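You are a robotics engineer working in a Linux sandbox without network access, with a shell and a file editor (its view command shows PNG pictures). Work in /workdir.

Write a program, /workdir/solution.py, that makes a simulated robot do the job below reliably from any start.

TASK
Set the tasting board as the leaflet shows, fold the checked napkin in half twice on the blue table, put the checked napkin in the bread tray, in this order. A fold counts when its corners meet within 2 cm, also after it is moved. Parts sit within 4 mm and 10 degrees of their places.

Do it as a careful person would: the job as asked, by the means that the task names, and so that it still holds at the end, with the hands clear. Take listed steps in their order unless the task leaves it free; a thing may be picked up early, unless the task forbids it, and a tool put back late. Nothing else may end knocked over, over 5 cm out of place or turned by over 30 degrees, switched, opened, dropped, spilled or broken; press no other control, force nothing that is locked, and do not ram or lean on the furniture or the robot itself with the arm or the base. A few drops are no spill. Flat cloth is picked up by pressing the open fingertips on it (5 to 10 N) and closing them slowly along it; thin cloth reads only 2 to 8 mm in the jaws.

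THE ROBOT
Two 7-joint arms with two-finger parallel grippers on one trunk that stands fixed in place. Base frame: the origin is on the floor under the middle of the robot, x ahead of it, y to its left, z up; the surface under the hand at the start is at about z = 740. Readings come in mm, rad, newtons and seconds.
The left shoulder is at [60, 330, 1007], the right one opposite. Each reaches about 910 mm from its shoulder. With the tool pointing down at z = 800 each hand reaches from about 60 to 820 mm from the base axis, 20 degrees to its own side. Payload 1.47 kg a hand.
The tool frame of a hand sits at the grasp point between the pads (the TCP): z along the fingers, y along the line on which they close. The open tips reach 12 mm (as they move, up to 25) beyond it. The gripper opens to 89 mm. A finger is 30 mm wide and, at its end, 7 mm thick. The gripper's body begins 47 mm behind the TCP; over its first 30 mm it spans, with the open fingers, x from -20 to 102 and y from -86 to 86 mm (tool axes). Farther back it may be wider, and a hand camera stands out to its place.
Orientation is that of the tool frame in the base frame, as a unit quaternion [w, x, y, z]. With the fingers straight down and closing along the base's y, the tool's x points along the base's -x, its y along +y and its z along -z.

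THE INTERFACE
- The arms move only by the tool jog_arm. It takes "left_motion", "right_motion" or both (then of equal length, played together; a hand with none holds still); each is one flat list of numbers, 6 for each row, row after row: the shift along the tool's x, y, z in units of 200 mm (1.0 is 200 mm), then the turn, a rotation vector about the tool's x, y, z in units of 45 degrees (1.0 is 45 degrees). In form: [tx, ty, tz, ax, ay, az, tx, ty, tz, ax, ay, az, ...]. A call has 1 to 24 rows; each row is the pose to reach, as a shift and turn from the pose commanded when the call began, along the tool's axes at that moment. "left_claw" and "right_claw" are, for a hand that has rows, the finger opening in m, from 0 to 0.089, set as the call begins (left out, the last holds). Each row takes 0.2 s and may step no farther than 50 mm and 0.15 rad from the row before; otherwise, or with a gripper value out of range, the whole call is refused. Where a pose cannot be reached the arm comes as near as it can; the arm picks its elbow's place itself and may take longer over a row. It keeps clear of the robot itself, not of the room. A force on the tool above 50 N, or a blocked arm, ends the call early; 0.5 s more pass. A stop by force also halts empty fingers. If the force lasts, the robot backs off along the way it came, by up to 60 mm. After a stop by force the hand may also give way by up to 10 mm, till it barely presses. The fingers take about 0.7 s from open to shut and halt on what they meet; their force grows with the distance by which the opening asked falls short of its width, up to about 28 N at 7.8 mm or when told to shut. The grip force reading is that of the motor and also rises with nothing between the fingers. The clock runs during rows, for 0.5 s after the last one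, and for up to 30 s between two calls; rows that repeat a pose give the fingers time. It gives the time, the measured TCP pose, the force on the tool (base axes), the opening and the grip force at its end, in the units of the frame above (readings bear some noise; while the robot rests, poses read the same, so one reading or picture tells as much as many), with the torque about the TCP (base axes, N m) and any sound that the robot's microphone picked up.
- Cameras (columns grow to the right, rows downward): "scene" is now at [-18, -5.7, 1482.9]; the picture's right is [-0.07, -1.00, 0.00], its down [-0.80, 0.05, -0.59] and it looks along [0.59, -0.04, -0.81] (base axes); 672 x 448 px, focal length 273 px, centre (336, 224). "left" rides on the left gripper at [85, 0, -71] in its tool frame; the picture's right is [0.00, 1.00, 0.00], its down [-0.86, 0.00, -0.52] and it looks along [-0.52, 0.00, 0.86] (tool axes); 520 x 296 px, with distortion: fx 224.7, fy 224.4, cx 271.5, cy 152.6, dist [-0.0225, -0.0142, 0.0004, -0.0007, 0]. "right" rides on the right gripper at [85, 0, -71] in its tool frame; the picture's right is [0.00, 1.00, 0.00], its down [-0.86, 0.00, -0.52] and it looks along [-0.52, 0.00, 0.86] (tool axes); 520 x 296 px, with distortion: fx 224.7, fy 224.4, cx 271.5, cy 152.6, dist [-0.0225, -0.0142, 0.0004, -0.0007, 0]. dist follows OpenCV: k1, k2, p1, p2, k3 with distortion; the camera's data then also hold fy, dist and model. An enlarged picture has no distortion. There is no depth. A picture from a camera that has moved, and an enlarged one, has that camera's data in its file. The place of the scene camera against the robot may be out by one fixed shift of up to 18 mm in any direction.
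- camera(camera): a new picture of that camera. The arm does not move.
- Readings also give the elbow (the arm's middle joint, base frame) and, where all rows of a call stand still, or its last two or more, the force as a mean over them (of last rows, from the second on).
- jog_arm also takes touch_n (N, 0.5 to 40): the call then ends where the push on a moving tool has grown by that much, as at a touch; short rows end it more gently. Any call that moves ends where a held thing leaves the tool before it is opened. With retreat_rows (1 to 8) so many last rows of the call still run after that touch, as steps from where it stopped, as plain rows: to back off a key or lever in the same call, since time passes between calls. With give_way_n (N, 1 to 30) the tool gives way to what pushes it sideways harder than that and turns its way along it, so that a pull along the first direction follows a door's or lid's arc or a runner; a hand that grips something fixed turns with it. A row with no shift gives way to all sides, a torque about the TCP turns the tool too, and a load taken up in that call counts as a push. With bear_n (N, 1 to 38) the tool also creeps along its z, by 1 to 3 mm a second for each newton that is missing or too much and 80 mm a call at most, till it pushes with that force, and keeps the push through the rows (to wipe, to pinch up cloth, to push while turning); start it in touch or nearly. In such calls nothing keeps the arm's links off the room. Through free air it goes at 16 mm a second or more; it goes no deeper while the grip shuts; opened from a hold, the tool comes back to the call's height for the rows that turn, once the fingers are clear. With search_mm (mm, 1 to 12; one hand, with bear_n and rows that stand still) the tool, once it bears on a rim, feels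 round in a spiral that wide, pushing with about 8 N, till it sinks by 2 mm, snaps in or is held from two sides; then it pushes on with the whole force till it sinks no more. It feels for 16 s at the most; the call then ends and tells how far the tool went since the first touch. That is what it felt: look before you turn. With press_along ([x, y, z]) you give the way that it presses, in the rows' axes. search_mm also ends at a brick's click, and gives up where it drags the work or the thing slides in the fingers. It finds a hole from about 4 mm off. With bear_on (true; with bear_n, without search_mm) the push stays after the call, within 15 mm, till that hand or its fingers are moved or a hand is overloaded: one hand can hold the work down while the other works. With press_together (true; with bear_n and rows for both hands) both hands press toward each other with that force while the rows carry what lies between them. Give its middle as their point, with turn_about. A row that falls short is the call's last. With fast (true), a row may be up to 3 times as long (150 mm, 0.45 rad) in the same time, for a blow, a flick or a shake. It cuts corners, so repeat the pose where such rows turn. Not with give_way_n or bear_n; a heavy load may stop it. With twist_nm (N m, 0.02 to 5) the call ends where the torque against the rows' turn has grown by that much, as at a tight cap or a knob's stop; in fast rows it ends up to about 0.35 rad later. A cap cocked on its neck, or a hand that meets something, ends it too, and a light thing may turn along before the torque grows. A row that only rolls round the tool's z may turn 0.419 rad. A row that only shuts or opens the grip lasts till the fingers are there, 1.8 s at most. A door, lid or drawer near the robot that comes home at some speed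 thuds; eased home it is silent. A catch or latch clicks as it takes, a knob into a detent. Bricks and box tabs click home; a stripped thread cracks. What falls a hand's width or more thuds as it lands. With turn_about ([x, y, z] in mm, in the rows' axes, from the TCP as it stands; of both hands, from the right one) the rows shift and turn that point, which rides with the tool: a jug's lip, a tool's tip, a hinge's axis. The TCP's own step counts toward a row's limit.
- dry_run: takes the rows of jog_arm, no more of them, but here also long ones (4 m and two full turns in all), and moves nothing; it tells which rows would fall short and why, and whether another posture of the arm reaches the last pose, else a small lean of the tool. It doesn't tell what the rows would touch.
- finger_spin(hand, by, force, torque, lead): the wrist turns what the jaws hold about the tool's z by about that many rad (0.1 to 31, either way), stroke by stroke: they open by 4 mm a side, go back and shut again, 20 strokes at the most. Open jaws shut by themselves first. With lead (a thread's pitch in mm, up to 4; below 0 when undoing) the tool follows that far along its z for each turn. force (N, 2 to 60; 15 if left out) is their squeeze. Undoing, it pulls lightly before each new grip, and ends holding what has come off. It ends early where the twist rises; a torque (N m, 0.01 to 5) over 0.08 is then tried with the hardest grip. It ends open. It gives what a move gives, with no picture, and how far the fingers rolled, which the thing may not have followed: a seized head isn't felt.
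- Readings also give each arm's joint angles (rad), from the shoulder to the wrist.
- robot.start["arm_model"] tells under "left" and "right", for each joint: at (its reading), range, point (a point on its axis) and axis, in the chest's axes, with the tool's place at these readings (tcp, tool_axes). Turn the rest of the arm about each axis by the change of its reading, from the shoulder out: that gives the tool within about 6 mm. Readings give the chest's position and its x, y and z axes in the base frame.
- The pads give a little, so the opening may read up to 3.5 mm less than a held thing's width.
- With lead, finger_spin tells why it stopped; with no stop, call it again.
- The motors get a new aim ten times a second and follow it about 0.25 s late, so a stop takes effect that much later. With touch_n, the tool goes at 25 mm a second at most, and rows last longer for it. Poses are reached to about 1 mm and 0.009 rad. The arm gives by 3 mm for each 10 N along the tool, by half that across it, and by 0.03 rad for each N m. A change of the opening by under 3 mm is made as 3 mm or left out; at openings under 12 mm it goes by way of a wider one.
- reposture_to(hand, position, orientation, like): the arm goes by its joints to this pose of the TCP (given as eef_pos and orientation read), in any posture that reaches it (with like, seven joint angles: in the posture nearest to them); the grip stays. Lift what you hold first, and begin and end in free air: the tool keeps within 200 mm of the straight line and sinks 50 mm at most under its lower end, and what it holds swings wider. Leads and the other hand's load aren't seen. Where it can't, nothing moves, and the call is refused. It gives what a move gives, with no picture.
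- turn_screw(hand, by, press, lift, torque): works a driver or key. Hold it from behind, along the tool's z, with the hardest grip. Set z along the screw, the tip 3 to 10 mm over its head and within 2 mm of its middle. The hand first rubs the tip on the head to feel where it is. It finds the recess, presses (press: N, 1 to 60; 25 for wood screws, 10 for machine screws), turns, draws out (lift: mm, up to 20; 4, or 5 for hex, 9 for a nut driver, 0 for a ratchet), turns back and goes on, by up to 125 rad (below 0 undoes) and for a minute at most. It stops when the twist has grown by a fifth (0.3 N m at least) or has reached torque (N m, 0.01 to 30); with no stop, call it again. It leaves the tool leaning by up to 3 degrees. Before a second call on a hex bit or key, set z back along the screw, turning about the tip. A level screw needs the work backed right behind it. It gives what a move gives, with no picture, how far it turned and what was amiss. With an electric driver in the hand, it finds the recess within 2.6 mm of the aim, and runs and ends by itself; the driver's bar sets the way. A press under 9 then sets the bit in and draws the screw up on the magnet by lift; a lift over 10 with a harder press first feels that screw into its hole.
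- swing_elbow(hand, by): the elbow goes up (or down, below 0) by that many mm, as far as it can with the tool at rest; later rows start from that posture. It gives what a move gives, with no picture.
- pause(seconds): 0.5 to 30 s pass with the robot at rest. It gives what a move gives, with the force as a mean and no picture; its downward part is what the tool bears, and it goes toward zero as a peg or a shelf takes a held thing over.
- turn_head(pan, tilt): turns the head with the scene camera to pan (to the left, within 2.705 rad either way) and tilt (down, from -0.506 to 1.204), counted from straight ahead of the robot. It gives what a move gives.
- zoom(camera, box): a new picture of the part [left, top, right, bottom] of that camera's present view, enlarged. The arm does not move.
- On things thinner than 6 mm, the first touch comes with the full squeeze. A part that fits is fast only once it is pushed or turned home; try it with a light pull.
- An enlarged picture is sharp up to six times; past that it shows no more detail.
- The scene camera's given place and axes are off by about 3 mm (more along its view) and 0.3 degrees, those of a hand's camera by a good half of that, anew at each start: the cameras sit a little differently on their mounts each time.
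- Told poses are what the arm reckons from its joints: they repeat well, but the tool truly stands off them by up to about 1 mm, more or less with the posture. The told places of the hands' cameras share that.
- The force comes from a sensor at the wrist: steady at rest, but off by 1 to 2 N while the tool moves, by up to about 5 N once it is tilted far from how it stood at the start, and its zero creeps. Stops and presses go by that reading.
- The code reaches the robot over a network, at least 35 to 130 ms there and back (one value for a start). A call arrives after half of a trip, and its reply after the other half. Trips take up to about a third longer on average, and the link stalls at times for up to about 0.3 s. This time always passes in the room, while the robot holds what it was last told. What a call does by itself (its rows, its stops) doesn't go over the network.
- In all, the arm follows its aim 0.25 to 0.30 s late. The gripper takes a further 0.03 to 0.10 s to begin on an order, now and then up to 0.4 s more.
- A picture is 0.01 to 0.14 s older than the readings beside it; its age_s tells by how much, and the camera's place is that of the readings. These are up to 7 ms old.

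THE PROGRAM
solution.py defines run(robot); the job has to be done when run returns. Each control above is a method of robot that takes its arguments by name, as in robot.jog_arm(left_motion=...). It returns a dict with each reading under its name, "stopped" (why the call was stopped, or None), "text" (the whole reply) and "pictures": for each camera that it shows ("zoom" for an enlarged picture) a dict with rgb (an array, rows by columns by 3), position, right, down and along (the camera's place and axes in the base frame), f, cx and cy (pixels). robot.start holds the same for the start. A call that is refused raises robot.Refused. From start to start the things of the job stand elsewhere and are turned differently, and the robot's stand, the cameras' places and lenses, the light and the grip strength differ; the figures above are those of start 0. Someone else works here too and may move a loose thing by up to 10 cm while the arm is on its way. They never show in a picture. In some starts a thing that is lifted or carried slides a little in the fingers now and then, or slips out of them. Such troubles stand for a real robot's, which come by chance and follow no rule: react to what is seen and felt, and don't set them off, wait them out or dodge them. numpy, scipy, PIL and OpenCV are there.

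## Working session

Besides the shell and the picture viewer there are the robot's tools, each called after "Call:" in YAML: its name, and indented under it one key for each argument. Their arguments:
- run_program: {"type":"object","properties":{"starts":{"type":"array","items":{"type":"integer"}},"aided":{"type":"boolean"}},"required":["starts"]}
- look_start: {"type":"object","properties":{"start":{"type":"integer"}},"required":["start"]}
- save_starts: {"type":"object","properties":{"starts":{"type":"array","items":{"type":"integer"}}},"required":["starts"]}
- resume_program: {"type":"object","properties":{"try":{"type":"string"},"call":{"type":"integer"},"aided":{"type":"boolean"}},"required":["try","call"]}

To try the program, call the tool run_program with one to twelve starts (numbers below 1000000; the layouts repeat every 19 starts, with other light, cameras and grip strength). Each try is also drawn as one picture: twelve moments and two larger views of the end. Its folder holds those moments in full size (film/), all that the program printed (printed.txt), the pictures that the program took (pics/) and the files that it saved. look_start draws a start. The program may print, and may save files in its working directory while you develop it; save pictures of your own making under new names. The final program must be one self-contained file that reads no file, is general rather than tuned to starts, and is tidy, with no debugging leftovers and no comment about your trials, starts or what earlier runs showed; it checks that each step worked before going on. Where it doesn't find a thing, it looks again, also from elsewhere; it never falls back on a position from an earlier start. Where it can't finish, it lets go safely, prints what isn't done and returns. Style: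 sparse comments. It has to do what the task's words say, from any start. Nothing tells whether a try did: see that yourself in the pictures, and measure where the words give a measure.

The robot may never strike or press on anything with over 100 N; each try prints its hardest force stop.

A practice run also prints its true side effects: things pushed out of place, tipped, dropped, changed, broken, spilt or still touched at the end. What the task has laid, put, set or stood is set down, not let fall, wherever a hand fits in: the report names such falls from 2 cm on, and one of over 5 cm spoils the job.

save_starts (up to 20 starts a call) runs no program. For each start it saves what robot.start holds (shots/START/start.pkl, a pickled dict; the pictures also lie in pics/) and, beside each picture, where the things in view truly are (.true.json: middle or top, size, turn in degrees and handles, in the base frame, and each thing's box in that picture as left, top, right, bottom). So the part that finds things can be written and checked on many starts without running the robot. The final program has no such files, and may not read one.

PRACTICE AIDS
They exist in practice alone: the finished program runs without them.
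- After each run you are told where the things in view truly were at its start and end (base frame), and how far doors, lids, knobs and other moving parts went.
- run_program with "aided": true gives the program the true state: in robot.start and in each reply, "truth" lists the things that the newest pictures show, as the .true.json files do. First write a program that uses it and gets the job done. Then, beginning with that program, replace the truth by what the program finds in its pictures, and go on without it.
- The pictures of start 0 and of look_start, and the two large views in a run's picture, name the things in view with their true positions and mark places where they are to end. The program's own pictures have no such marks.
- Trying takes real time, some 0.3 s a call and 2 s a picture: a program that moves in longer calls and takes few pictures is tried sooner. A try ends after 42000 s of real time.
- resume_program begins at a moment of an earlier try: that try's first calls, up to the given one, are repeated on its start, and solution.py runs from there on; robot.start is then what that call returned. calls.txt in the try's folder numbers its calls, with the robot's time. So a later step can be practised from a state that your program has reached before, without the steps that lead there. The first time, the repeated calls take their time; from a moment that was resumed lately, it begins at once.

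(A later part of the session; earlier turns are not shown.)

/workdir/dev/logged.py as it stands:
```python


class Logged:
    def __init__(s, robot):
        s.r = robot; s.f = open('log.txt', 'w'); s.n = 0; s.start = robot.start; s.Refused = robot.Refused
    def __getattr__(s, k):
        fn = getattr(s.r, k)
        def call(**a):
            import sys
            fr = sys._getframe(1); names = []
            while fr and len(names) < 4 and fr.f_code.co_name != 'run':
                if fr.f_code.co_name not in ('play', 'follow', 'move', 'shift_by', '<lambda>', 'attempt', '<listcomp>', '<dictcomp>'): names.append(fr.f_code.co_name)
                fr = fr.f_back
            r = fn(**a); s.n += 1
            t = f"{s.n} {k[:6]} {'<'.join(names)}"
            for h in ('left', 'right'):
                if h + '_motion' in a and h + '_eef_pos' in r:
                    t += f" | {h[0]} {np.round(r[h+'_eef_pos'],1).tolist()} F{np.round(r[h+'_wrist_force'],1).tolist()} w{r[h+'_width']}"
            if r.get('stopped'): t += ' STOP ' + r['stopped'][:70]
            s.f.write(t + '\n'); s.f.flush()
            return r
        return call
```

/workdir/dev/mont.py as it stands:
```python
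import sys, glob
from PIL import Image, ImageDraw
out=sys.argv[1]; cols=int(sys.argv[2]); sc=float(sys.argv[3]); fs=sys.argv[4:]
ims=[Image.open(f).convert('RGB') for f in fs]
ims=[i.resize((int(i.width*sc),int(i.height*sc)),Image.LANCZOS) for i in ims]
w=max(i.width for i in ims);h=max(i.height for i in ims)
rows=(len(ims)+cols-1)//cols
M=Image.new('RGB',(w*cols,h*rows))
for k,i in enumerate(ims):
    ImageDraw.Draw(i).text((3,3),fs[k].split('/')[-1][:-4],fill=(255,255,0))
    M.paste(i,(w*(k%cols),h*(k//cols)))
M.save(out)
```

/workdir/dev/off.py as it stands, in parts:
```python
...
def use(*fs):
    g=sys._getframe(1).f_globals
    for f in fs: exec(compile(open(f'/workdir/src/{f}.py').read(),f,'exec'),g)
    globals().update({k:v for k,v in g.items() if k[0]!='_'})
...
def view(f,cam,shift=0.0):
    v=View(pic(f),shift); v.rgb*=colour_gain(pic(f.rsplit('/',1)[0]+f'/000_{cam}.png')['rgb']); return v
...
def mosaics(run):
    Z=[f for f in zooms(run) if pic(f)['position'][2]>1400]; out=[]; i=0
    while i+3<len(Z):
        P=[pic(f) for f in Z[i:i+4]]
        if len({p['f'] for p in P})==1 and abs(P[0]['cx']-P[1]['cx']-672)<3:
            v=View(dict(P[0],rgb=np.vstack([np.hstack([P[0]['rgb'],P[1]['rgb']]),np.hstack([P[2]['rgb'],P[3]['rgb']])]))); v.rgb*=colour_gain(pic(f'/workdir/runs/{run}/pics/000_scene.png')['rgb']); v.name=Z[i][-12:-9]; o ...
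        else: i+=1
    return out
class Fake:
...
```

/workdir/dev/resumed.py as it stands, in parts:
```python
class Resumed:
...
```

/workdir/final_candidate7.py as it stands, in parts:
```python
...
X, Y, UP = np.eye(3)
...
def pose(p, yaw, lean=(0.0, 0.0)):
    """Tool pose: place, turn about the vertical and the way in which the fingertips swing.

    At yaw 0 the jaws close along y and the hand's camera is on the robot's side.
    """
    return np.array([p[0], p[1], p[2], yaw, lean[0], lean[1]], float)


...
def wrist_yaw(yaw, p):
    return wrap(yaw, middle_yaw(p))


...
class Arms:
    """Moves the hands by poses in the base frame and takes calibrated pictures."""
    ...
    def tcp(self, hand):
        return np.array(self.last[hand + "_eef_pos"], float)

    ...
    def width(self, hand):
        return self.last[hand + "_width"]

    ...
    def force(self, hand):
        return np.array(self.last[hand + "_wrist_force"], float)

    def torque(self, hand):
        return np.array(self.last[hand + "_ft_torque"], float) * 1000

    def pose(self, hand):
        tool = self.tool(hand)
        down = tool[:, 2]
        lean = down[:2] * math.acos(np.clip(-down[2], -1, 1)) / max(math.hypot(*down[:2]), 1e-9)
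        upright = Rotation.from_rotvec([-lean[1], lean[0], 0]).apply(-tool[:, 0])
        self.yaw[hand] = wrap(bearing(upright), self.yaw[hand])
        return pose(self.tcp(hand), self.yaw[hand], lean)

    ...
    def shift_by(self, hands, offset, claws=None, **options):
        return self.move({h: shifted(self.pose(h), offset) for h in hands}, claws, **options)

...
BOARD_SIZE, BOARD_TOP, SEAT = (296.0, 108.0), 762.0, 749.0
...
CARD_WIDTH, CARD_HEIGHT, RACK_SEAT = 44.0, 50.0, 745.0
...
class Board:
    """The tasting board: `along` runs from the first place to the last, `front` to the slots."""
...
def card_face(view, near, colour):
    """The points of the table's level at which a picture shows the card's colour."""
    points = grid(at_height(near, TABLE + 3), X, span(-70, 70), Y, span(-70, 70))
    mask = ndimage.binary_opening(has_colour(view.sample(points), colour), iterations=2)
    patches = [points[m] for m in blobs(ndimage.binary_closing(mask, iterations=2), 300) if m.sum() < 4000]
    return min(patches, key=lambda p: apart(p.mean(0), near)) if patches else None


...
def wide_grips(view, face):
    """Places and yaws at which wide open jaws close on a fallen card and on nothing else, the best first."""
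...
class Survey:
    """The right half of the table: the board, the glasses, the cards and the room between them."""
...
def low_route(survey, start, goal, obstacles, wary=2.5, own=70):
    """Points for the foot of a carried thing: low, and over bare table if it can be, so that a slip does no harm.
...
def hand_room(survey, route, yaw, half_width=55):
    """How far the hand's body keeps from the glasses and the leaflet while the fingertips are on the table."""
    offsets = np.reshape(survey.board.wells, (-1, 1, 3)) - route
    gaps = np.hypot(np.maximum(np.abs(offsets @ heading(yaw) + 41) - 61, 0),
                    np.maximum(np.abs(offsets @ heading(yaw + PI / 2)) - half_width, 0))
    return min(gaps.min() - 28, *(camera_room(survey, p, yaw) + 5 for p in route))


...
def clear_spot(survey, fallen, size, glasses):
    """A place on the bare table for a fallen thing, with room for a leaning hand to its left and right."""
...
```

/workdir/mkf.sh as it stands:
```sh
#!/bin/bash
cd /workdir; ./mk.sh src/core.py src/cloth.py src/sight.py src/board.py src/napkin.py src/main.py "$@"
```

View /tmp/m.png

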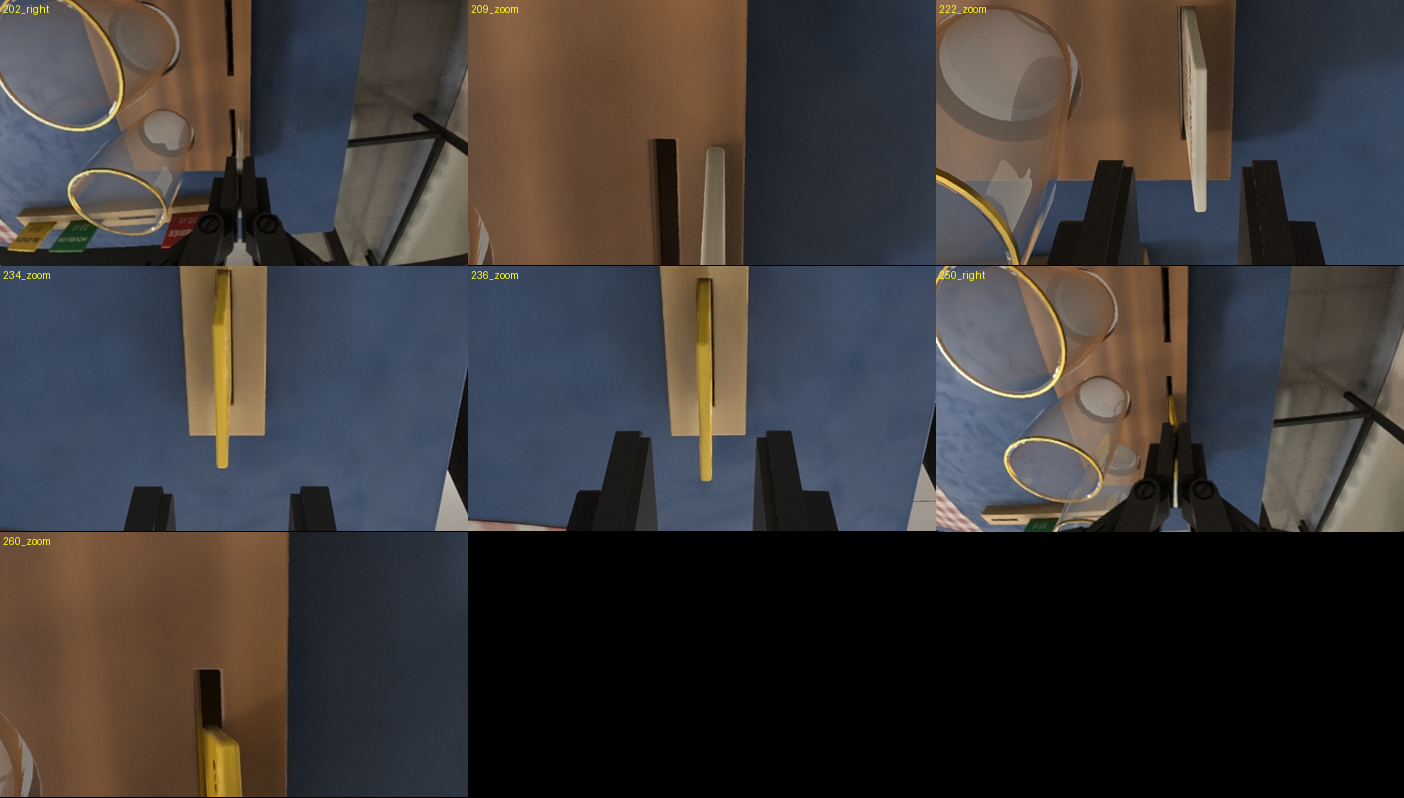

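```bash
cd /workdir && cat dev/resumed.py; cat > dev/m_t.py <<'E'


def run(robot):
    arms=Arms(Logged(Resumed(robot)))
    arms.yaw[R]=wrist_yaw(arms.pose(R)[3],arms.tcp(R))
    print('tcp',arms.pose(R).round(3),arms.width(R))
    for c in (R,'scene'):
        for t in robot.camera(camera=c)['truth']:
            if 'card' in str(t) or 'board' in str(t): print(c,t)
E
./mkf.sh dev/logged.py dev/resumed.py dev/m_t.py; grep -v jog_arm runs/195_start266/calls.txt | awk '$1<420{printf "%s:%s:%s ", $1,$2,substr($4,1,1)}'
```

```text
class Resumed:
    def __init__(s, robot):
        s.r = robot; pics = {c: robot.camera(camera=c)['pictures'][c] for c in ('scene', 'left', 'right')}
        s.start = dict(robot.pause(seconds=0.5), pictures=pics)
    def __getattr__(s, k): return getattr(s.r, k)
def variant(n):
    import os
    k=0
    while True:
        try: os.close(os.open(f'/tmp/variant_{k}',os.O_CREAT|os.O_EXCL)); return k%n
        except FileExistsError: k+=1
3:8.1:r 6:17.4:z 7:17.5:z 8:17.7:z 9:17.9:z 13:26.1:c 14:26.2:c 16:31.1:z 17:31.3:z 18:31.5:z 19:31.6:z 23:40.5:z 27:45.5:c 30:47.6:c 33:52.8:c 42:64.3:z 44:68.1:z 45:68.2:z 46:68.4:z 47:68.6:z 51:75.7:z 55:80.5:c 58:83.4:c 61:88.6:c 70:100.3:z 72:103.8:z 73:103.9:z 74:104.1:z 75:104.2:z 79:111.7:z 83:116.5:c 86:119.2:c 89:124.5:c 98:136.5:z 100:140.1:z 101:140.3:z 102:140.4:z 103:140.6:z 107:147.1:z 111:152.1:c 116:165.6:c 119:170.6:c 128:182.3:z 130:186.0:z 131:186.1:z 132:186.3:z 133:186.5:z 137:192.1:z 139:193.3:z 150:210.9:c 157:218.7:z 169:233.0:z 171:237.2:z 172:237.3:z 173:237.5:z 174:237.7:z 178:244.9:z 180:246.3:z 193:265.3:z 194:265.4:z 195:265.6:z 196:265.8:z 201:275.7:z 205:280.3:z 207:281.5:z 220:298.9:z 221:299.0:z 222:299.2:z 223:299.3:z 228:307.0:z 232:311.7:z 234:313.8:z 238:318.1:z 256:344.2:r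 257:344.4:z 258:344.5:z 259:344.7:z 260:344.8:z 265:352.4:z 269:357.1:z 271:359.6:z 275:364.1:z 293:388.8:z 294:389.0:z 295:389.2:z 296:389.3:z 301:396.9:z 305:401.7:z 307:403.8:z 311:407.9:z 329:433.7:z 344:458.1:z 362:491.4:z 364:492.6:z 375:511.1:c 380:516.8:z 390:528.7:z 392:532.1:z 393:532.3:z 394:532.4:z 395:532.6:z 400:542.7:z 402:543.9:z 413:562.6:c 
```

Call:
resume_program:
  try: "195_start272"
  call: 214
  aided: true

```text
start 272: the program ran to its end; ended at 304 s after 6 calls; force stops 0; side effects: beer card1 is still touched; picture: runs/196_start272/film.png
truly, at the start (base frame, mm): beer tasting board middle [534.0, -565.0, 751.0], turned -7.0 degrees; tasting glass middle [562.0, -429.0, 784.0], turned 4.0 degrees; wheat beer card middle [320.0, -458.0, 770.0], turned -90.0 degrees; tasting glass middle [243.0, -266.0, 784.0], turned -96.0 degrees; pale beer card middle [320.0, -326.0, 770.0], turned -90.0 degrees; tasting glass middle [271.0, -534.0, 784.0], turned 89.0 degrees; amber beer card middle [320.0, -524.0, 770.0], turned -90.0 degrees; tasting glass middle [387.0, -284.0, 784.0], turned -137.0 degrees; hoppy beer card middle [320.0, -392.0, 770.0], turned -90.0 degrees; checked napkin middle [438.0, -51.0, 740.0], its own corners [[256.0, 139.0, 741.0], [251.0, -224.0, 741.0], [611.0, -235.0, 741.0], [616.0, 128.0, 741.0]], 100% lying open; blue table top [595.0, -80.0, 740.0], turned -90.0 degrees; bread tray top [493.0, 343.0, 745.0], turned -83.0 degrees
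truly, at the end (base frame, mm): beer tasting board middle [534.0, -565.0, 751.0], turned -7.0 degrees; tasting glass middle [572.0, -553.0, 793.0], turned 5.0 degrees; wheat beer card middle [422.0, -593.0, 774.0], turned -7.0 degrees; tasting glass middle [642.0, -561.0, 793.0], turned -91.0 degrees; pale beer card middle [477.0, -602.0, 788.0], turned -7.0 degrees; tasting glass middle [430.0, -535.0, 793.0], turned 89.0 degrees; tasting glass middle [501.0, -543.0, 793.0], turned -138.0 degrees; hoppy beer card middle [320.0, -392.0, 770.0], turned -90.0 degrees; checked napkin middle [438.0, -51.0, 740.0], its own corners [[256.0, 139.0, 741.0], [251.0, -224.0, 741.0], [611.0, -235.0, 741.0], [616.0, 128.0, 741.0]], 100% lying open; blue table top [595.0, -80.0, 740.0], turned -90.0 degrees; bread tray top [493.0, 343.0, 745.0], turned -83.0 degrees; domed lid middle [480.0, 785.0, 748.0], turned -90.0 degrees; leaflet middle [834.0, -398.0, 873.0], turned -91.0 degrees; strawberry tiramisu cup middle [480.0, 875.0, 770.0], turned -50.0 degrees; bread tray middle [493.0, 343.0, 755.0], turned -83.0 degrees; domed lid middle [570.0, 785.0, 748.0], turned -90.0 degrees
tcp [ 4.916e+02 -6.061e+02  8.341e+02  3.012e+00 -4.000e-03  0.000e+00] 3.2
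right {'name': 'beer tasting board', 'centre': [534.0, -565.0, 751.0], 'size': [296.0, 108.0, 22.0], 'yaw': -7.0, 'tilt': 0, 'foot_top_z': [740.0, 762.0]}
right {'name': 'wheat beer card', 'centre': [422.0, -593.0, 774.0], 'size': [44.0, 3.0, 50.0], 'yaw': -7.0, 'tilt': 5, 'foot_top_z': [749.0, 799.0]}
right {'name': 'pale beer card', 'centre': [477.0, -601.0, 788.0], 'size': [44.0, 3.0, 50.0], 'yaw': -7.0, 'tilt': 6, 'foot_top_z': [763.0, 813.0]}
right {'name': 'hoppy beer card', 'centre': [320.0, -392.0, 770.0], 'size': [44.0, 3.0, 50.0], 'yaw': -90.0, 'tilt': 0, 'foot_top_z': [745.0, 795.0]}
scene {'name': 'beer tasting board', 'centre': [534.0, -565.0, 751.0], 'size': [296.0, 108.0, 22.0], 'yaw': -7.0, 'tilt': 0, 'foot_top_z': [740.0, 762.0]}
scene {'name': 'wheat beer card', 'centre': [422.0, -593.0, 774.0], 'size': [44.0, 3.0, 50.0], 'yaw': -7.0, 'tilt': 5, 'foot_top_z': [749.0, 799.0]}
scene {'name': 'pale beer card', 'centre': [477.0, -602.0, 788.0], 'size': [44.0, 3.0, 50.0], 'yaw': -7.0, 'tilt': 6, 'foot_top_z': [763.0, 813.0]}
scene {'name': 'hoppy beer card', 'centre': [320.0, -392.0, 770.0], 'size': [44.0, 3.0, 50.0], 'yaw': -90.0, 'tilt': 0, 'foot_top_z': [745.0, 795.0]}
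```

View /workdir/runs/195_start266/film.png

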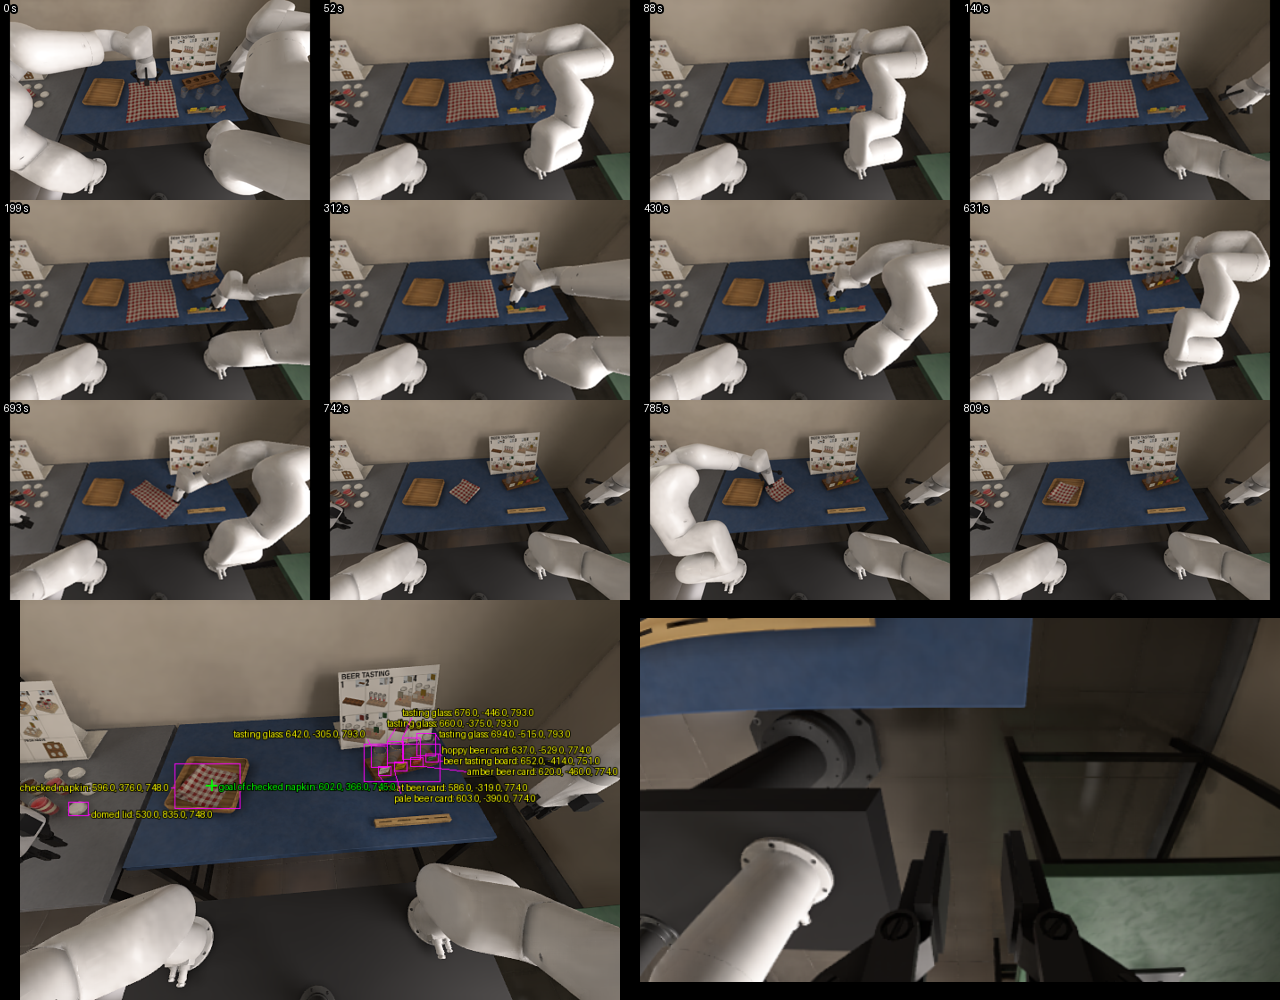

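Call:
resume_program:
  try: "195_start272"
  call: 212
  aided: true

```text
start 272: the program ran to its end; ended at 298 s after 6 calls; force stops 0; side effects: beer card1 is still touched; picture: runs/197_start272/film.png
truly, at the start (base frame, mm): beer tasting board middle [534.0, -565.0, 751.0], turned -7.0 degrees; tasting glass middle [562.0, -429.0, 784.0], turned 4.0 degrees; wheat beer card middle [320.0, -458.0, 770.0], turned -90.0 degrees; tasting glass middle [243.0, -266.0, 784.0], turned -96.0 degrees; pale beer card middle [320.0, -326.0, 770.0], turned -90.0 degrees; tasting glass middle [271.0, -534.0, 784.0], turned 89.0 degrees; amber beer card middle [320.0, -524.0, 770.0], turned -90.0 degrees; tasting glass middle [387.0, -284.0, 784.0], turned -137.0 degrees; hoppy beer card middle [320.0, -392.0, 770.0], turned -90.0 degrees; checked napkin middle [438.0, -51.0, 740.0], its own corners [[256.0, 139.0, 741.0], [251.0, -224.0, 741.0], [611.0, -235.0, 741.0], [616.0, 128.0, 741.0]], 100% lying open; blue table top [595.0, -80.0, 740.0], turned -90.0 degrees; bread tray top [493.0, 343.0, 745.0], turned -83.0 degrees
truly, at the end (base frame, mm): beer tasting board middle [534.0, -565.0, 751.0], turned -7.0 degrees; tasting glass middle [572.0, -553.0, 793.0], turned 5.0 degrees; wheat beer card middle [422.0, -593.0, 774.0], turned -7.0 degrees; tasting glass middle [642.0, -561.0, 793.0], turned -91.0 degrees; pale beer card middle [307.0, -621.0, 765.0], turned -7.0 degrees; tasting glass middle [430.0, -535.0, 793.0], turned 89.0 degrees; amber beer card middle [320.0, -524.0, 770.0], turned -90.0 degrees; tasting glass middle [501.0, -543.0, 793.0], turned -138.0 degrees; hoppy beer card middle [320.0, -392.0,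 770.0], turned -90.0 degrees; checked napkin middle [438.0, -51.0, 740.0], its own corners [[256.0, 139.0, 741.0], [251.0, -224.0, 741.0], [611.0, -235.0, 741.0], [616.0, 128.0, 741.0]], 100% lying open; blue table top [595.0, -80.0, 740.0], turned -90.0 degrees; bread tray top [493.0, 343.0, 745.0], turned -83.0 degrees; domed lid middle [480.0, 785.0, 748.0], turned -90.0 degrees; strawberry tiramisu cup middle [480.0, 875.0, 770.0], turned -50.0 degrees; bread tray middle [493.0, 343.0, 755.0], turned -83.0 degrees; domed lid middle [570.0, 785.0, 748.0], turned -90.0 degrees
tcp [ 3.209e+02 -6.260e+02  8.114e+02  3.012e+00 -4.000e-03  0.000e+00] 3.2
right {'name': 'beer tasting board', 'centre': [534.0, -565.0, 751.0], 'size': [296.0, 108.0, 22.0], 'yaw': -7.0, 'tilt': 0, 'foot_top_z': [740.0, 762.0]}
right {'name': 'wheat beer card', 'centre': [422.0, -593.0, 774.0], 'size': [44.0, 3.0, 50.0], 'yaw': -7.0, 'tilt': 5, 'foot_top_z': [749.0, 799.0]}
right {'name': 'pale beer card', 'centre': [307.0, -621.0, 765.0], 'size': [44.0, 3.0, 50.0], 'yaw': -7.0, 'tilt': 7, 'foot_top_z': [740.0, 790.0]}
right {'name': 'amber beer card', 'centre': [320.0, -524.0, 770.0], 'size': [44.0, 3.0, 50.0], 'yaw': -90.0, 'tilt': 0, 'foot_top_z': [745.0, 795.0]}
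right {'name': 'hoppy beer card', 'centre': [320.0, -392.0, 770.0], 'size': [44.0, 3.0, 50.0], 'yaw': -90.0, 'tilt': 0, 'foot_top_z': [745.0, 795.0]}
scene {'name': 'beer tasting board', 'centre': [534.0, -565.0, 751.0], 'size': [296.0, 108.0, 22.0], 'yaw': -7.0, 'tilt': 0, 'foot_top_z': [740.0, 762.0]}
scene {'name': 'wheat beer card', 'centre': [422.0, -593.0, 774.0], 'size': [44.0, 3.0, 50.0], 'yaw': -7.0, 'tilt': 5, 'foot_top_z': [749.0, 799.0]}
scene {'name': 'pale beer card', 'centre': [307.0, -621.0, 765.0], 'size': [44.0, 3.0, 50.0], 'yaw': -7.0, 'tilt': 7, 'foot_top_z': [740.0, 790.0]}
scene {'name': 'amber beer card', 'centre': [320.0, -524.0, 770.0], 'size': [44.0, 3.0, 50.0], 'yaw': -90.0, 'tilt': 0, 'foot_top_z': [745.0, 795.0]}
scene {'name': 'hoppy beer card', 'centre': [320.0, -392.0, 770.0], 'size': [44.0, 3.0, 50.0], 'yaw': -90.0, 'tilt': 0, 'foot_top_z': [745.0, 795.0]}
```

```bash
cd /workdir && cat > dev/cp.py <<'E'
import sys,glob,subprocess
run=sys.argv[1]; want=[int(a) for a in sys.argv[4:]]
Z=iter(sorted(f for f in glob.glob(f'/workdir/runs/{run}/pics/*.png') if '/000_' not in f)); out={}
for l in open(f'/workdir/runs/{run}/calls.txt'):
    w=l.split()
    if len(w)>3 and w[3] in('zoom','camera'): out[int(w[0])]=next(Z)
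print({k:out[k].split('/')[-1] for k in want})
subprocess.run(['python','/workdir/dev/mont.py','/tmp/m.png',sys.argv[2],sys.argv[3]]+[out[k] for k in want])
E
python dev/cp.py 195_start266 4 0.62 180 205 207 232 234 238 269 271 275 305 307 311 329 344 362 364; sed -n '238,330p' runs/195_start266/calls.txt | awk '{printf "%s:%s ", $1,$2}'
```

```text
{180: '211_zoom.png', 205: '239_zoom.png', 207: '241_zoom.png', 232: '268_zoom.png', 234: '270_zoom.png', 238: '274_zoom.png', 269: '307_zoom.png', 271: '309_zoom.png', 275: '313_zoom.png', 305: '345_zoom.png', 307: '347_zoom.png', 311: '352_zoom.png', 329: '371_zoom.png', 344: '387_zoom.png', 362: '406_zoom.png', 364: '408_zoom.png'}
238:318.1 239:319.1 240:320.4 241:321.7 242:322.6 243:324.0 244:325.5 245:326.9 246:328.6 247:330.3 248:331.2 249:333.1 250:334.3 251:335.2 252:336.3 253:338.0 254:339.5 255:342.7 256:344.2 257:344.4 258:344.5 259:344.7 260:344.8 261:347.2 262:350.0 263:351.1 264:352.2 265:352.4 266:353.5 267:355.7 268:357.0 269:357.1 270:359.4 271:359.6 272:360.7 273:362.6 274:363.9 275:364.1 276:365.1 277:366.4 278:367.7 279:368.6 280:370.1 281:371.6 282:373.1 283:374.8 284:376.4 285:377.3 286:379.0 287:380.6 288:381.5 289:382.6 290:384.3 291:385.8 292:388.7 293:388.8 294:389.0 295:389.2 296:389.3 297:391.7 298:394.6 299:395.6 300:396.7 301:396.9 302:398.1 303:400.3 304:401.5 305:401.7 306:403.6 307:403.8 308:404.9 309:406.5 310:407.8 311:407.9 312:409.0 313:410.2 314:411.5 315:412.5 316:414.0 317:415.5 318:416.7 319:418.4 320:420.6 321:421.4 322:423.1 323:426.6 324:427.9 325:429.8 326:431.2 327:432.3 328:433.6 329:433.7 330:434.6 
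```

View /tmp/m.png

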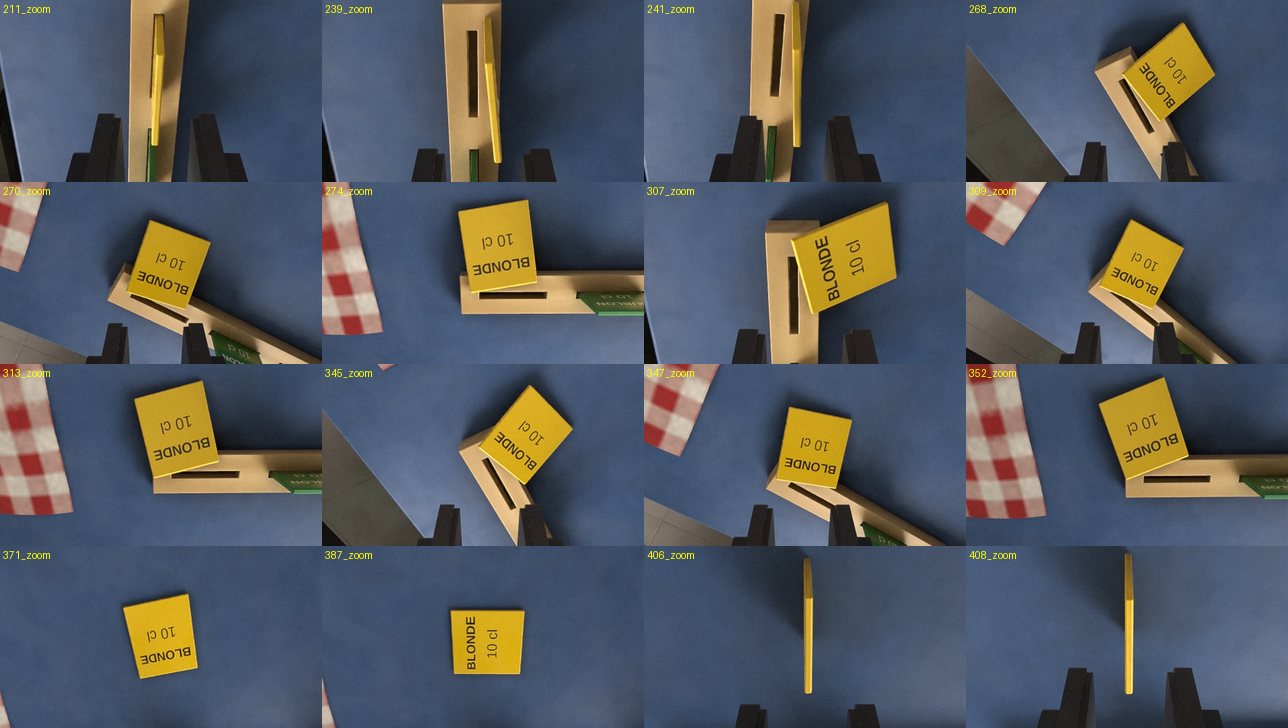

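```bash
cd /workdir && cat > /tmp/a.py <<'E'
from off import *
import off
use('core','cloth','sight','board')
run='195_start266'
M=mosaics(run); print([m.name for m in M])
board=Board(np.array([652.,-414,762]),math.radians(-76))
for m,f in ((M[8],'274'),(M[9],'313'),(M[10],'352')):
    s=Survey(Fake(m),board); d=board.centre-s.board.centre; m.eye=m.eye+d; s=Survey(Fake(m),board)
    near=s.cards['yellow'][0]; spot=clear_spot(s,near,CARD_HEIGHT,s.board.wells)
    print(m.name,d.round(),'rack',s.rack[[0,-1]].round(),'near',near.round(),'spot',spot)
    v=view(f'runs/{run}/pics/{f}_zoom.png','right'); face=card_face(v,near,'yellow')
    obstacles = [(well, 90, SEAT + 90) for well in s.board.wells] + [(p, 44, BOARD_TOP) for p in s.rack]
    obstacles += [(top, 55, top[2]) for other, (top, _) in s.cards.items() if other != 'yellow']
    route=low_route(s,face.mean(0),spot,obstacles,wary=30)
    grips = ((p, wrist_yaw(a, p)) for p, a in wide_grips(v, face))
    grip = next(((p, a) for p, a in grips if hand_room(s, np.vstack([p, route]), a, 86) > 8), None)
    print(face.mean(0).round(),grip); print(low_route(s,grip[0],spot,obstacles,wary=30).round().tolist())
E
PYTHONPATH=dev python /tmp/a.py
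```

```text
Traceback (most recent call last):
  File "/tmp/a.py", line 1, in <module>
    from off import *
  File "/workdir/dev/off.py", line 1, in <module>
    import sys,json,glob,math,numpy as np,cv2
ModuleNotFoundError: No module named 'cv2'
```

```bash
cd /workdir && PYTHONPATH=dev:$PYTHONPATH python /tmp/a.py
```

```text
['008', '021', '055', '088', '122', '156', '202', '226', '255', '294', '333', '437', '491']
255 [-12.  -5.   0.] rack [[ 363. -509.  750.]
 [ 363. -239.  750.]] near [ 378. -256.  795.] spot [ 480. -300.  740.]
[ 398. -265.  743.] (array([ 397.50446932, -265.0693205 ,  743.        ]), np.float64(3.4033920413889422))
[[398.0, -265.0, 754.0], [402.0, -267.0, 754.0], [409.0, -268.0, 754.0], [420.0, -270.0, 754.0], [430.0, -270.0, 754.0], [440.0, -270.0, 754.0], [450.0, -270.0, 754.0], [460.0, -273.0, 754.0], [467.0, -280.0, 754.0], [473.0, -290.0, 754.0], [477.0, -297.0, 754.0], [480.0, -300.0, 754.0]]
294 [-12.  -3.   0.] rack [[ 363. -509.  750.]
 [ 362. -239.  750.]] near [ 376. -246.  795.] spot [ 480. -300.  740.]
[ 395. -256.  743.] (array([ 395.30292505, -256.15717757,  743.        ]), np.float64(3.4906585039886586))
[[395.0, -256.0, 754.0], [400.0, -261.0, 754.0], [408.0, -269.0, 754.0], [420.0, -280.0, 754.0], [430.0, -290.0, 754.0], [440.0, -300.0, 754.0], [450.0, -307.0, 754.0], [460.0, -310.0, 754.0], [470.0, -307.0, 754.0], [477.0, -303.0, 754.0], [480.0, -300.0, 754.0]]
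333 [-13.  -3.   0.] rack [[ 363. -507.  750.]
 [ 363. -237.  750.]] near [ 379. -242.  795.] spot [ 480. -300.  740.]
[ 400. -253.  743.] (array([ 399.52854146, -252.94752079,  743.        ]), np.float64(3.316125578789226))
[[400.0, -253.0, 754.0], [403.0, -255.0, 754.0], [410.0, -261.0, 754.0], [420.0, -270.0, 754.0], [430.0, -280.0, 754.0], [440.0, -290.0, 754.0], [450.0, -297.0, 754.0], [460.0, -300.0, 754.0], [470.0, -300.0, 754.0], [477.0, -300.0, 754.0], [480.0, -300.0, 754.0]]
```

```bash
cd /workdir && cat > dev/m_t.py <<'E'


def run(robot):
    print('start',robot.start['text'][:600])
    arms=Arms(Logged(Resumed(robot)))
    arms.yaw[R]=wrist_yaw(arms.pose(R)[3],arms.tcp(R))
    def tell(n):
        print(n,'tcp',arms.pose(R).round(2).tolist(),arms.width(R),arms.force(R),arms.torque(R),[t for t in robot.camera(camera=R)['truth'] if 'pale' in str(t)])
    tell(0); arms.grip({R:36}); tell(1)
    for i in range(4):
        arms.shift_by([R],3.5*UP); tell(2+i)
    for i in range(4):
        arms.shift_by([R],6*X); tell(6+i)
E
./mkf.sh dev/logged.py dev/resumed.py dev/m_t.py
```

```text
(no output)
```

Call:
resume_program:
  try: "195_start266"
  call: 248
  aided: true

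```text
start 266: the program ran to its end; ended at 344 s after 24 calls; force stops 0; side effects: beer card1 is still touched; picture: runs/198_start266/film.png
truly, at the start (base frame, mm): beer tasting board middle [652.0, -414.0, 751.0], turned -76.0 degrees; tasting glass middle [509.0, -237.0, 784.0], turned 14.0 degrees; wheat beer card middle [370.0, -408.0, 770.0], turned -90.0 degrees; tasting glass middle [485.0, -345.0, 784.0], turned -122.0 degrees; pale beer card middle [370.0, -275.0, 770.0], turned -90.0 degrees; tasting glass middle [328.0, -417.0, 784.0], turned -3.0 degrees; amber beer card middle [370.0, -474.0, 770.0], turned -90.0 degrees; tasting glass middle [508.0, -478.0, 784.0], turned 24.0 degrees; hoppy beer card middle [370.0, -342.0, 770.0], turned -90.0 degrees; checked napkin middle [516.0, 5.0, 740.0], its own corners [[325.0, 186.0, 741.0], [338.0, -176.0, 741.0], [698.0, -170.0, 741.0], [685.0, 193.0, 741.0]], 100% lying open; blue table top [645.0, -30.0, 740.0], turned -90.0 degrees; bread tray top [602.0, 366.0, 745.0], turned -98.0 degrees; bread tray middle [602.0, 366.0, 755.0], turned -98.0 degrees
truly, at the end (base frame, mm): beer tasting board middle [652.0, -414.0, 751.0], turned -76.0 degrees; tasting glass middle [642.0, -304.0, 793.0], turned 13.0 degrees; pale beer card middle [404.0, -255.0, 754.0], turned -76.0 degrees; tasting glass middle [693.0, -515.0, 793.0], turned 97.0 degrees; amber beer card middle [370.0, -474.0, 770.0], turned -90.0 degrees; tasting glass middle [676.0, -446.0, 793.0], turned 24.0 degrees; hoppy beer card middle [370.0, -342.0, 770.0], turned -90.0 degrees; checked napkin middle [516.0, 5.0, 740.0], its own corners [[325.0, 186.0, 741.0], [338.0, -176.0, 741.0], [698.0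, -170.0, 741.0], [685.0, 193.0, 741.0]], 100% lying open; blue table top [645.0, -30.0, 740.0], turned -90.0 degrees; bread tray top [602.0, 366.0, 745.0], turned -98.0 degrees; domed lid middle [530.0, 835.0, 748.0], turned -90.0 degrees
0.11]
right_width: 55.6
right_grasp_force: 3.4
right_joint angles: [0.281, 0.051, -0.079, 2.707, 0.01, 0.382, -0.068]
right_elbow: [126.1, -315.1,
0 tcp [396.3, -261.7, 761.4, 3.4, 0.0, 0.0] 55.6 [-1.   7.3  0.1] [  70.  -40. -120.] [{'name': 'pale beer card', 'centre': [399.0, -265.0, 751.0], 'size': [44.0, 3.0, 50.0], 'yaw': -82.0, 'tilt': 69, 'foot_top_z': [740.0, 763.0]}]
1 tcp [394.9, -255.6, 763.4, 3.4, -0.0, 0.0] 44.4 [-5.7 20.9  2.4] [ 100.  -80. -290.] [{'name': 'pale beer card', 'centre': [398.0, -256.0, 752.0], 'size': [44.0, 3.0, 50.0], 'yaw': -76.0, 'tilt': 70, 'foot_top_z': [740.0, 764.0]}]
2 tcp [394.8, -255.6, 763.5, 3.4, 0.0, 0.0] 44.4 [-2.6 22.  -5.5] [  70. -220. -330.] [{'name': 'pale beer card', 'centre': [398.0, -256.0, 752.0], 'size': [44.0, 3.0, 50.0], 'yaw': -76.0, 'tilt': 70, 'foot_top_z': [740.0, 764.0]}]
3 tcp [394.7, -255.5, 763.7, 3.4, 0.01, 0.0] 44.4 [  0.7  23.2 -13.3] [ 290. -280. -490.] [{'name': 'pale beer card', 'centre': [398.0, -256.0, 752.0], 'size': [44.0, 3.0, 50.0], 'yaw': -77.0, 'tilt': 70, 'foot_top_z': [740.0, 764.0]}]
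4 tcp [394.1, -255.5, 765.9, 3.4, 0.01, 0.0] 44.4 [  2.1  23.8 -16.4] [ 250. -350. -520.] [{'name': 'pale beer card', 'centre': [397.0, -256.0, 755.0], 'size': [44.0, 3.0, 50.0], 'yaw': -77.0, 'tilt': 70, 'foot_top_z': [743.0, 766.0]}]
5 tcp [393.9, -255.5, 766.3, 3.4, 0.01, -0.0] 44.0 [  5.4  24.9 -27.4] [ 160. -660. -590.] [{'name': 'pale beer card', 'centre': [397.0, -256.0, 755.0], 'size': [44.0, 3.0, 50.0], 'yaw': -77.0, 'tilt': 70, 'foot_top_z': [743.0, 766.0]}]
6 tcp [394.5, -255.4, 765.9, 3.4, -0.0, -0.0] 44.0 [ -5.8  23.6 -18.5] [ 230. -290. -410.] [{'name': 'pale beer card', 'centre': [398.0, -256.0, 754.0], 'size': [44.0, 3.0, 50.0], 'yaw': -76.0, 'tilt': 69, 'foot_top_z': [742.0, 767.0]}]
7 tcp [395.0, -255.4, 765.5, 3.41, -0.02, -0.0] 44.0 [-14.8  24.6 -14.5] [ 330.   10. -280.] [{'name': 'pale beer card', 'centre': [398.0, -256.0, 754.0], 'size': [44.0, 3.0, 50.0], 'yaw': -76.0, 'tilt': 68, 'foot_top_z': [742.0, 767.0]}]
8 tcp [395.8, -255.3, 765.1, 3.42, -0.04, -0.0] 44.0 [-23.8  25.1 -10.4] [ 370.  180. -140.] [{'name': 'pale beer card', 'centre': [398.0, -256.0, 754.0], 'size': [44.0, 3.0, 50.0], 'yaw': -76.0, 'tilt': 67, 'foot_top_z': [741.0, 767.0]}]
9 tcp [401.3, -254.1, 765.6, 3.42, -0.04, 0.0] 44.0 [ 0.1 -0.5 -0.5] [ 70.  20. -10.] [{'name': 'pale beer card', 'centre': [404.0, -255.0, 754.0], 'size': [44.0, 3.0, 50.0], 'yaw': -76.0, 'tilt': 67, 'foot_top_z': [741.0, 767.0]}]
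```

```bash
cd /workdir
cat > dev/m_t.py <<'E'


def run(robot):
    arms=Arms(Logged(Resumed(robot)))
    arms.yaw[R]=wrist_yaw(arms.pose(R)[3],arms.tcp(R))
    def tell(n):
        print(n,'tcp',arms.pose(R).round(2).tolist(),arms.width(R),arms.force(R),arms.torque(R),[(t['centre'],t['tilt']) for t in robot.camera(camera=R)['truth'] if 'pale' in str(t)])
    tell(0); print(arms.shift_by([R],[0,0,0],{R:36},rest=8,give_way_n=3)); tell(1)
    for i in range(2):
        arms.shift_by([R],7*UP); tell(2+i)
    for i in range(2):
        arms.shift_by([R],12*X); tell(6+i)
E
./mkf.sh dev/logged.py dev/resumed.py dev/m_t.py
```

```text
(no output)
```

Call:
resume_program:
  try: "195_start266"
  call: 248
  aided: true

```text
start 266: the program ran to its end; ended at 340 s after 15 calls; force stops 0; side effects: beer card1 is still touched; picture: runs/199_start266/film.png
truly, at the start (base frame, mm): beer tasting board middle [652.0, -414.0, 751.0], turned -76.0 degrees; tasting glass middle [509.0, -237.0, 784.0], turned 14.0 degrees; wheat beer card middle [370.0, -408.0, 770.0], turned -90.0 degrees; tasting glass middle [485.0, -345.0, 784.0], turned -122.0 degrees; pale beer card middle [370.0, -275.0, 770.0], turned -90.0 degrees; tasting glass middle [328.0, -417.0, 784.0], turned -3.0 degrees; amber beer card middle [370.0, -474.0, 770.0], turned -90.0 degrees; tasting glass middle [508.0, -478.0, 784.0], turned 24.0 degrees; hoppy beer card middle [370.0, -342.0, 770.0], turned -90.0 degrees; checked napkin middle [516.0, 5.0, 740.0], its own corners [[325.0, 186.0, 741.0], [338.0, -176.0, 741.0], [698.0, -170.0, 741.0], [685.0, 193.0, 741.0]], 100% lying open; blue table top [645.0, -30.0, 740.0], turned -90.0 degrees; bread tray top [602.0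, 366.0, 745.0], turned -98.0 degrees; bread tray middle [602.0, 366.0, 755.0], turned -98.0 degrees
truly, at the end (base frame, mm): beer tasting board middle [652.0, -414.0, 751.0], turned -76.0 degrees; tasting glass middle [642.0, -304.0, 793.0], turned 13.0 degrees; pale beer card middle [422.0, -257.0, 766.0], turned -77.0 degrees; tasting glass middle [693.0, -515.0, 793.0], turned 97.0 degrees; amber beer card middle [370.0, -474.0, 770.0], turned -90.0 degrees; tasting glass middle [676.0, -446.0, 793.0], turned 24.0 degrees; hoppy beer card middle [370.0, -342.0, 770.0], turned -90.0 degrees; checked napkin middle [516.0, 5.0, 740.0], its own corners [[325.0, 186.0, 741.0], [338.0, -176.0, 741.0], [698.0, -170.0, 741.0], [685.0, 193.0, 741.0]], 100% lying open; blue table top [645.0, -30.0, 740.0], turned -90.0 degrees; bread tray top [602.0, 366.0, 745.0], turned -98.0 degrees; domed lid middle [530.0, 835.0, 748.0], turned -90.0 degrees
0 tcp [396.3, -261.7, 761.4, 3.4, 0.0, 0.0] 55.6 [-1.  7.  0.] [ 110.  -50. -110.] [([399.0, -265.0, 751.0], 69)]
None
1 tcp [394.6, -255.5, 763.4, 3.4, -0.0, 0.0] 44.4 [0.5 1.9 0. ] [  80. -130. -100.] [([398.0, -256.0, 752.0], 70)]
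2 tcp [393.7, -255.6, 769.9, 3.4, -0.0, 0.0] 44.4 [ 0.   3.1 -1.8] [100. -50. -80.] [([397.0, -256.0, 759.0], 70)]
3 tcp [394.1, -255.5, 776.3, 3.4, -0.0, 0.0] 44.4 [-0.2  4.1 -3.2] [  70.  -70. -100.] [([397.0, -256.0, 765.0], 70)]
6 tcp [406.7, -256.9, 777.2, 3.4, -0.0, 0.0] 44.4 [-0.1 -0.2 -0.1] [ 20. -20. -10.] [([410.0, -257.0, 766.0], 70)]
7 tcp [418.3, -256.3, 776.9, 3.4, -0.0, 0.0] 44.4 [-0.2  0.1 -0.1] [-20. -30. -10.] [([422.0, -257.0, 766.0], 70)]
```

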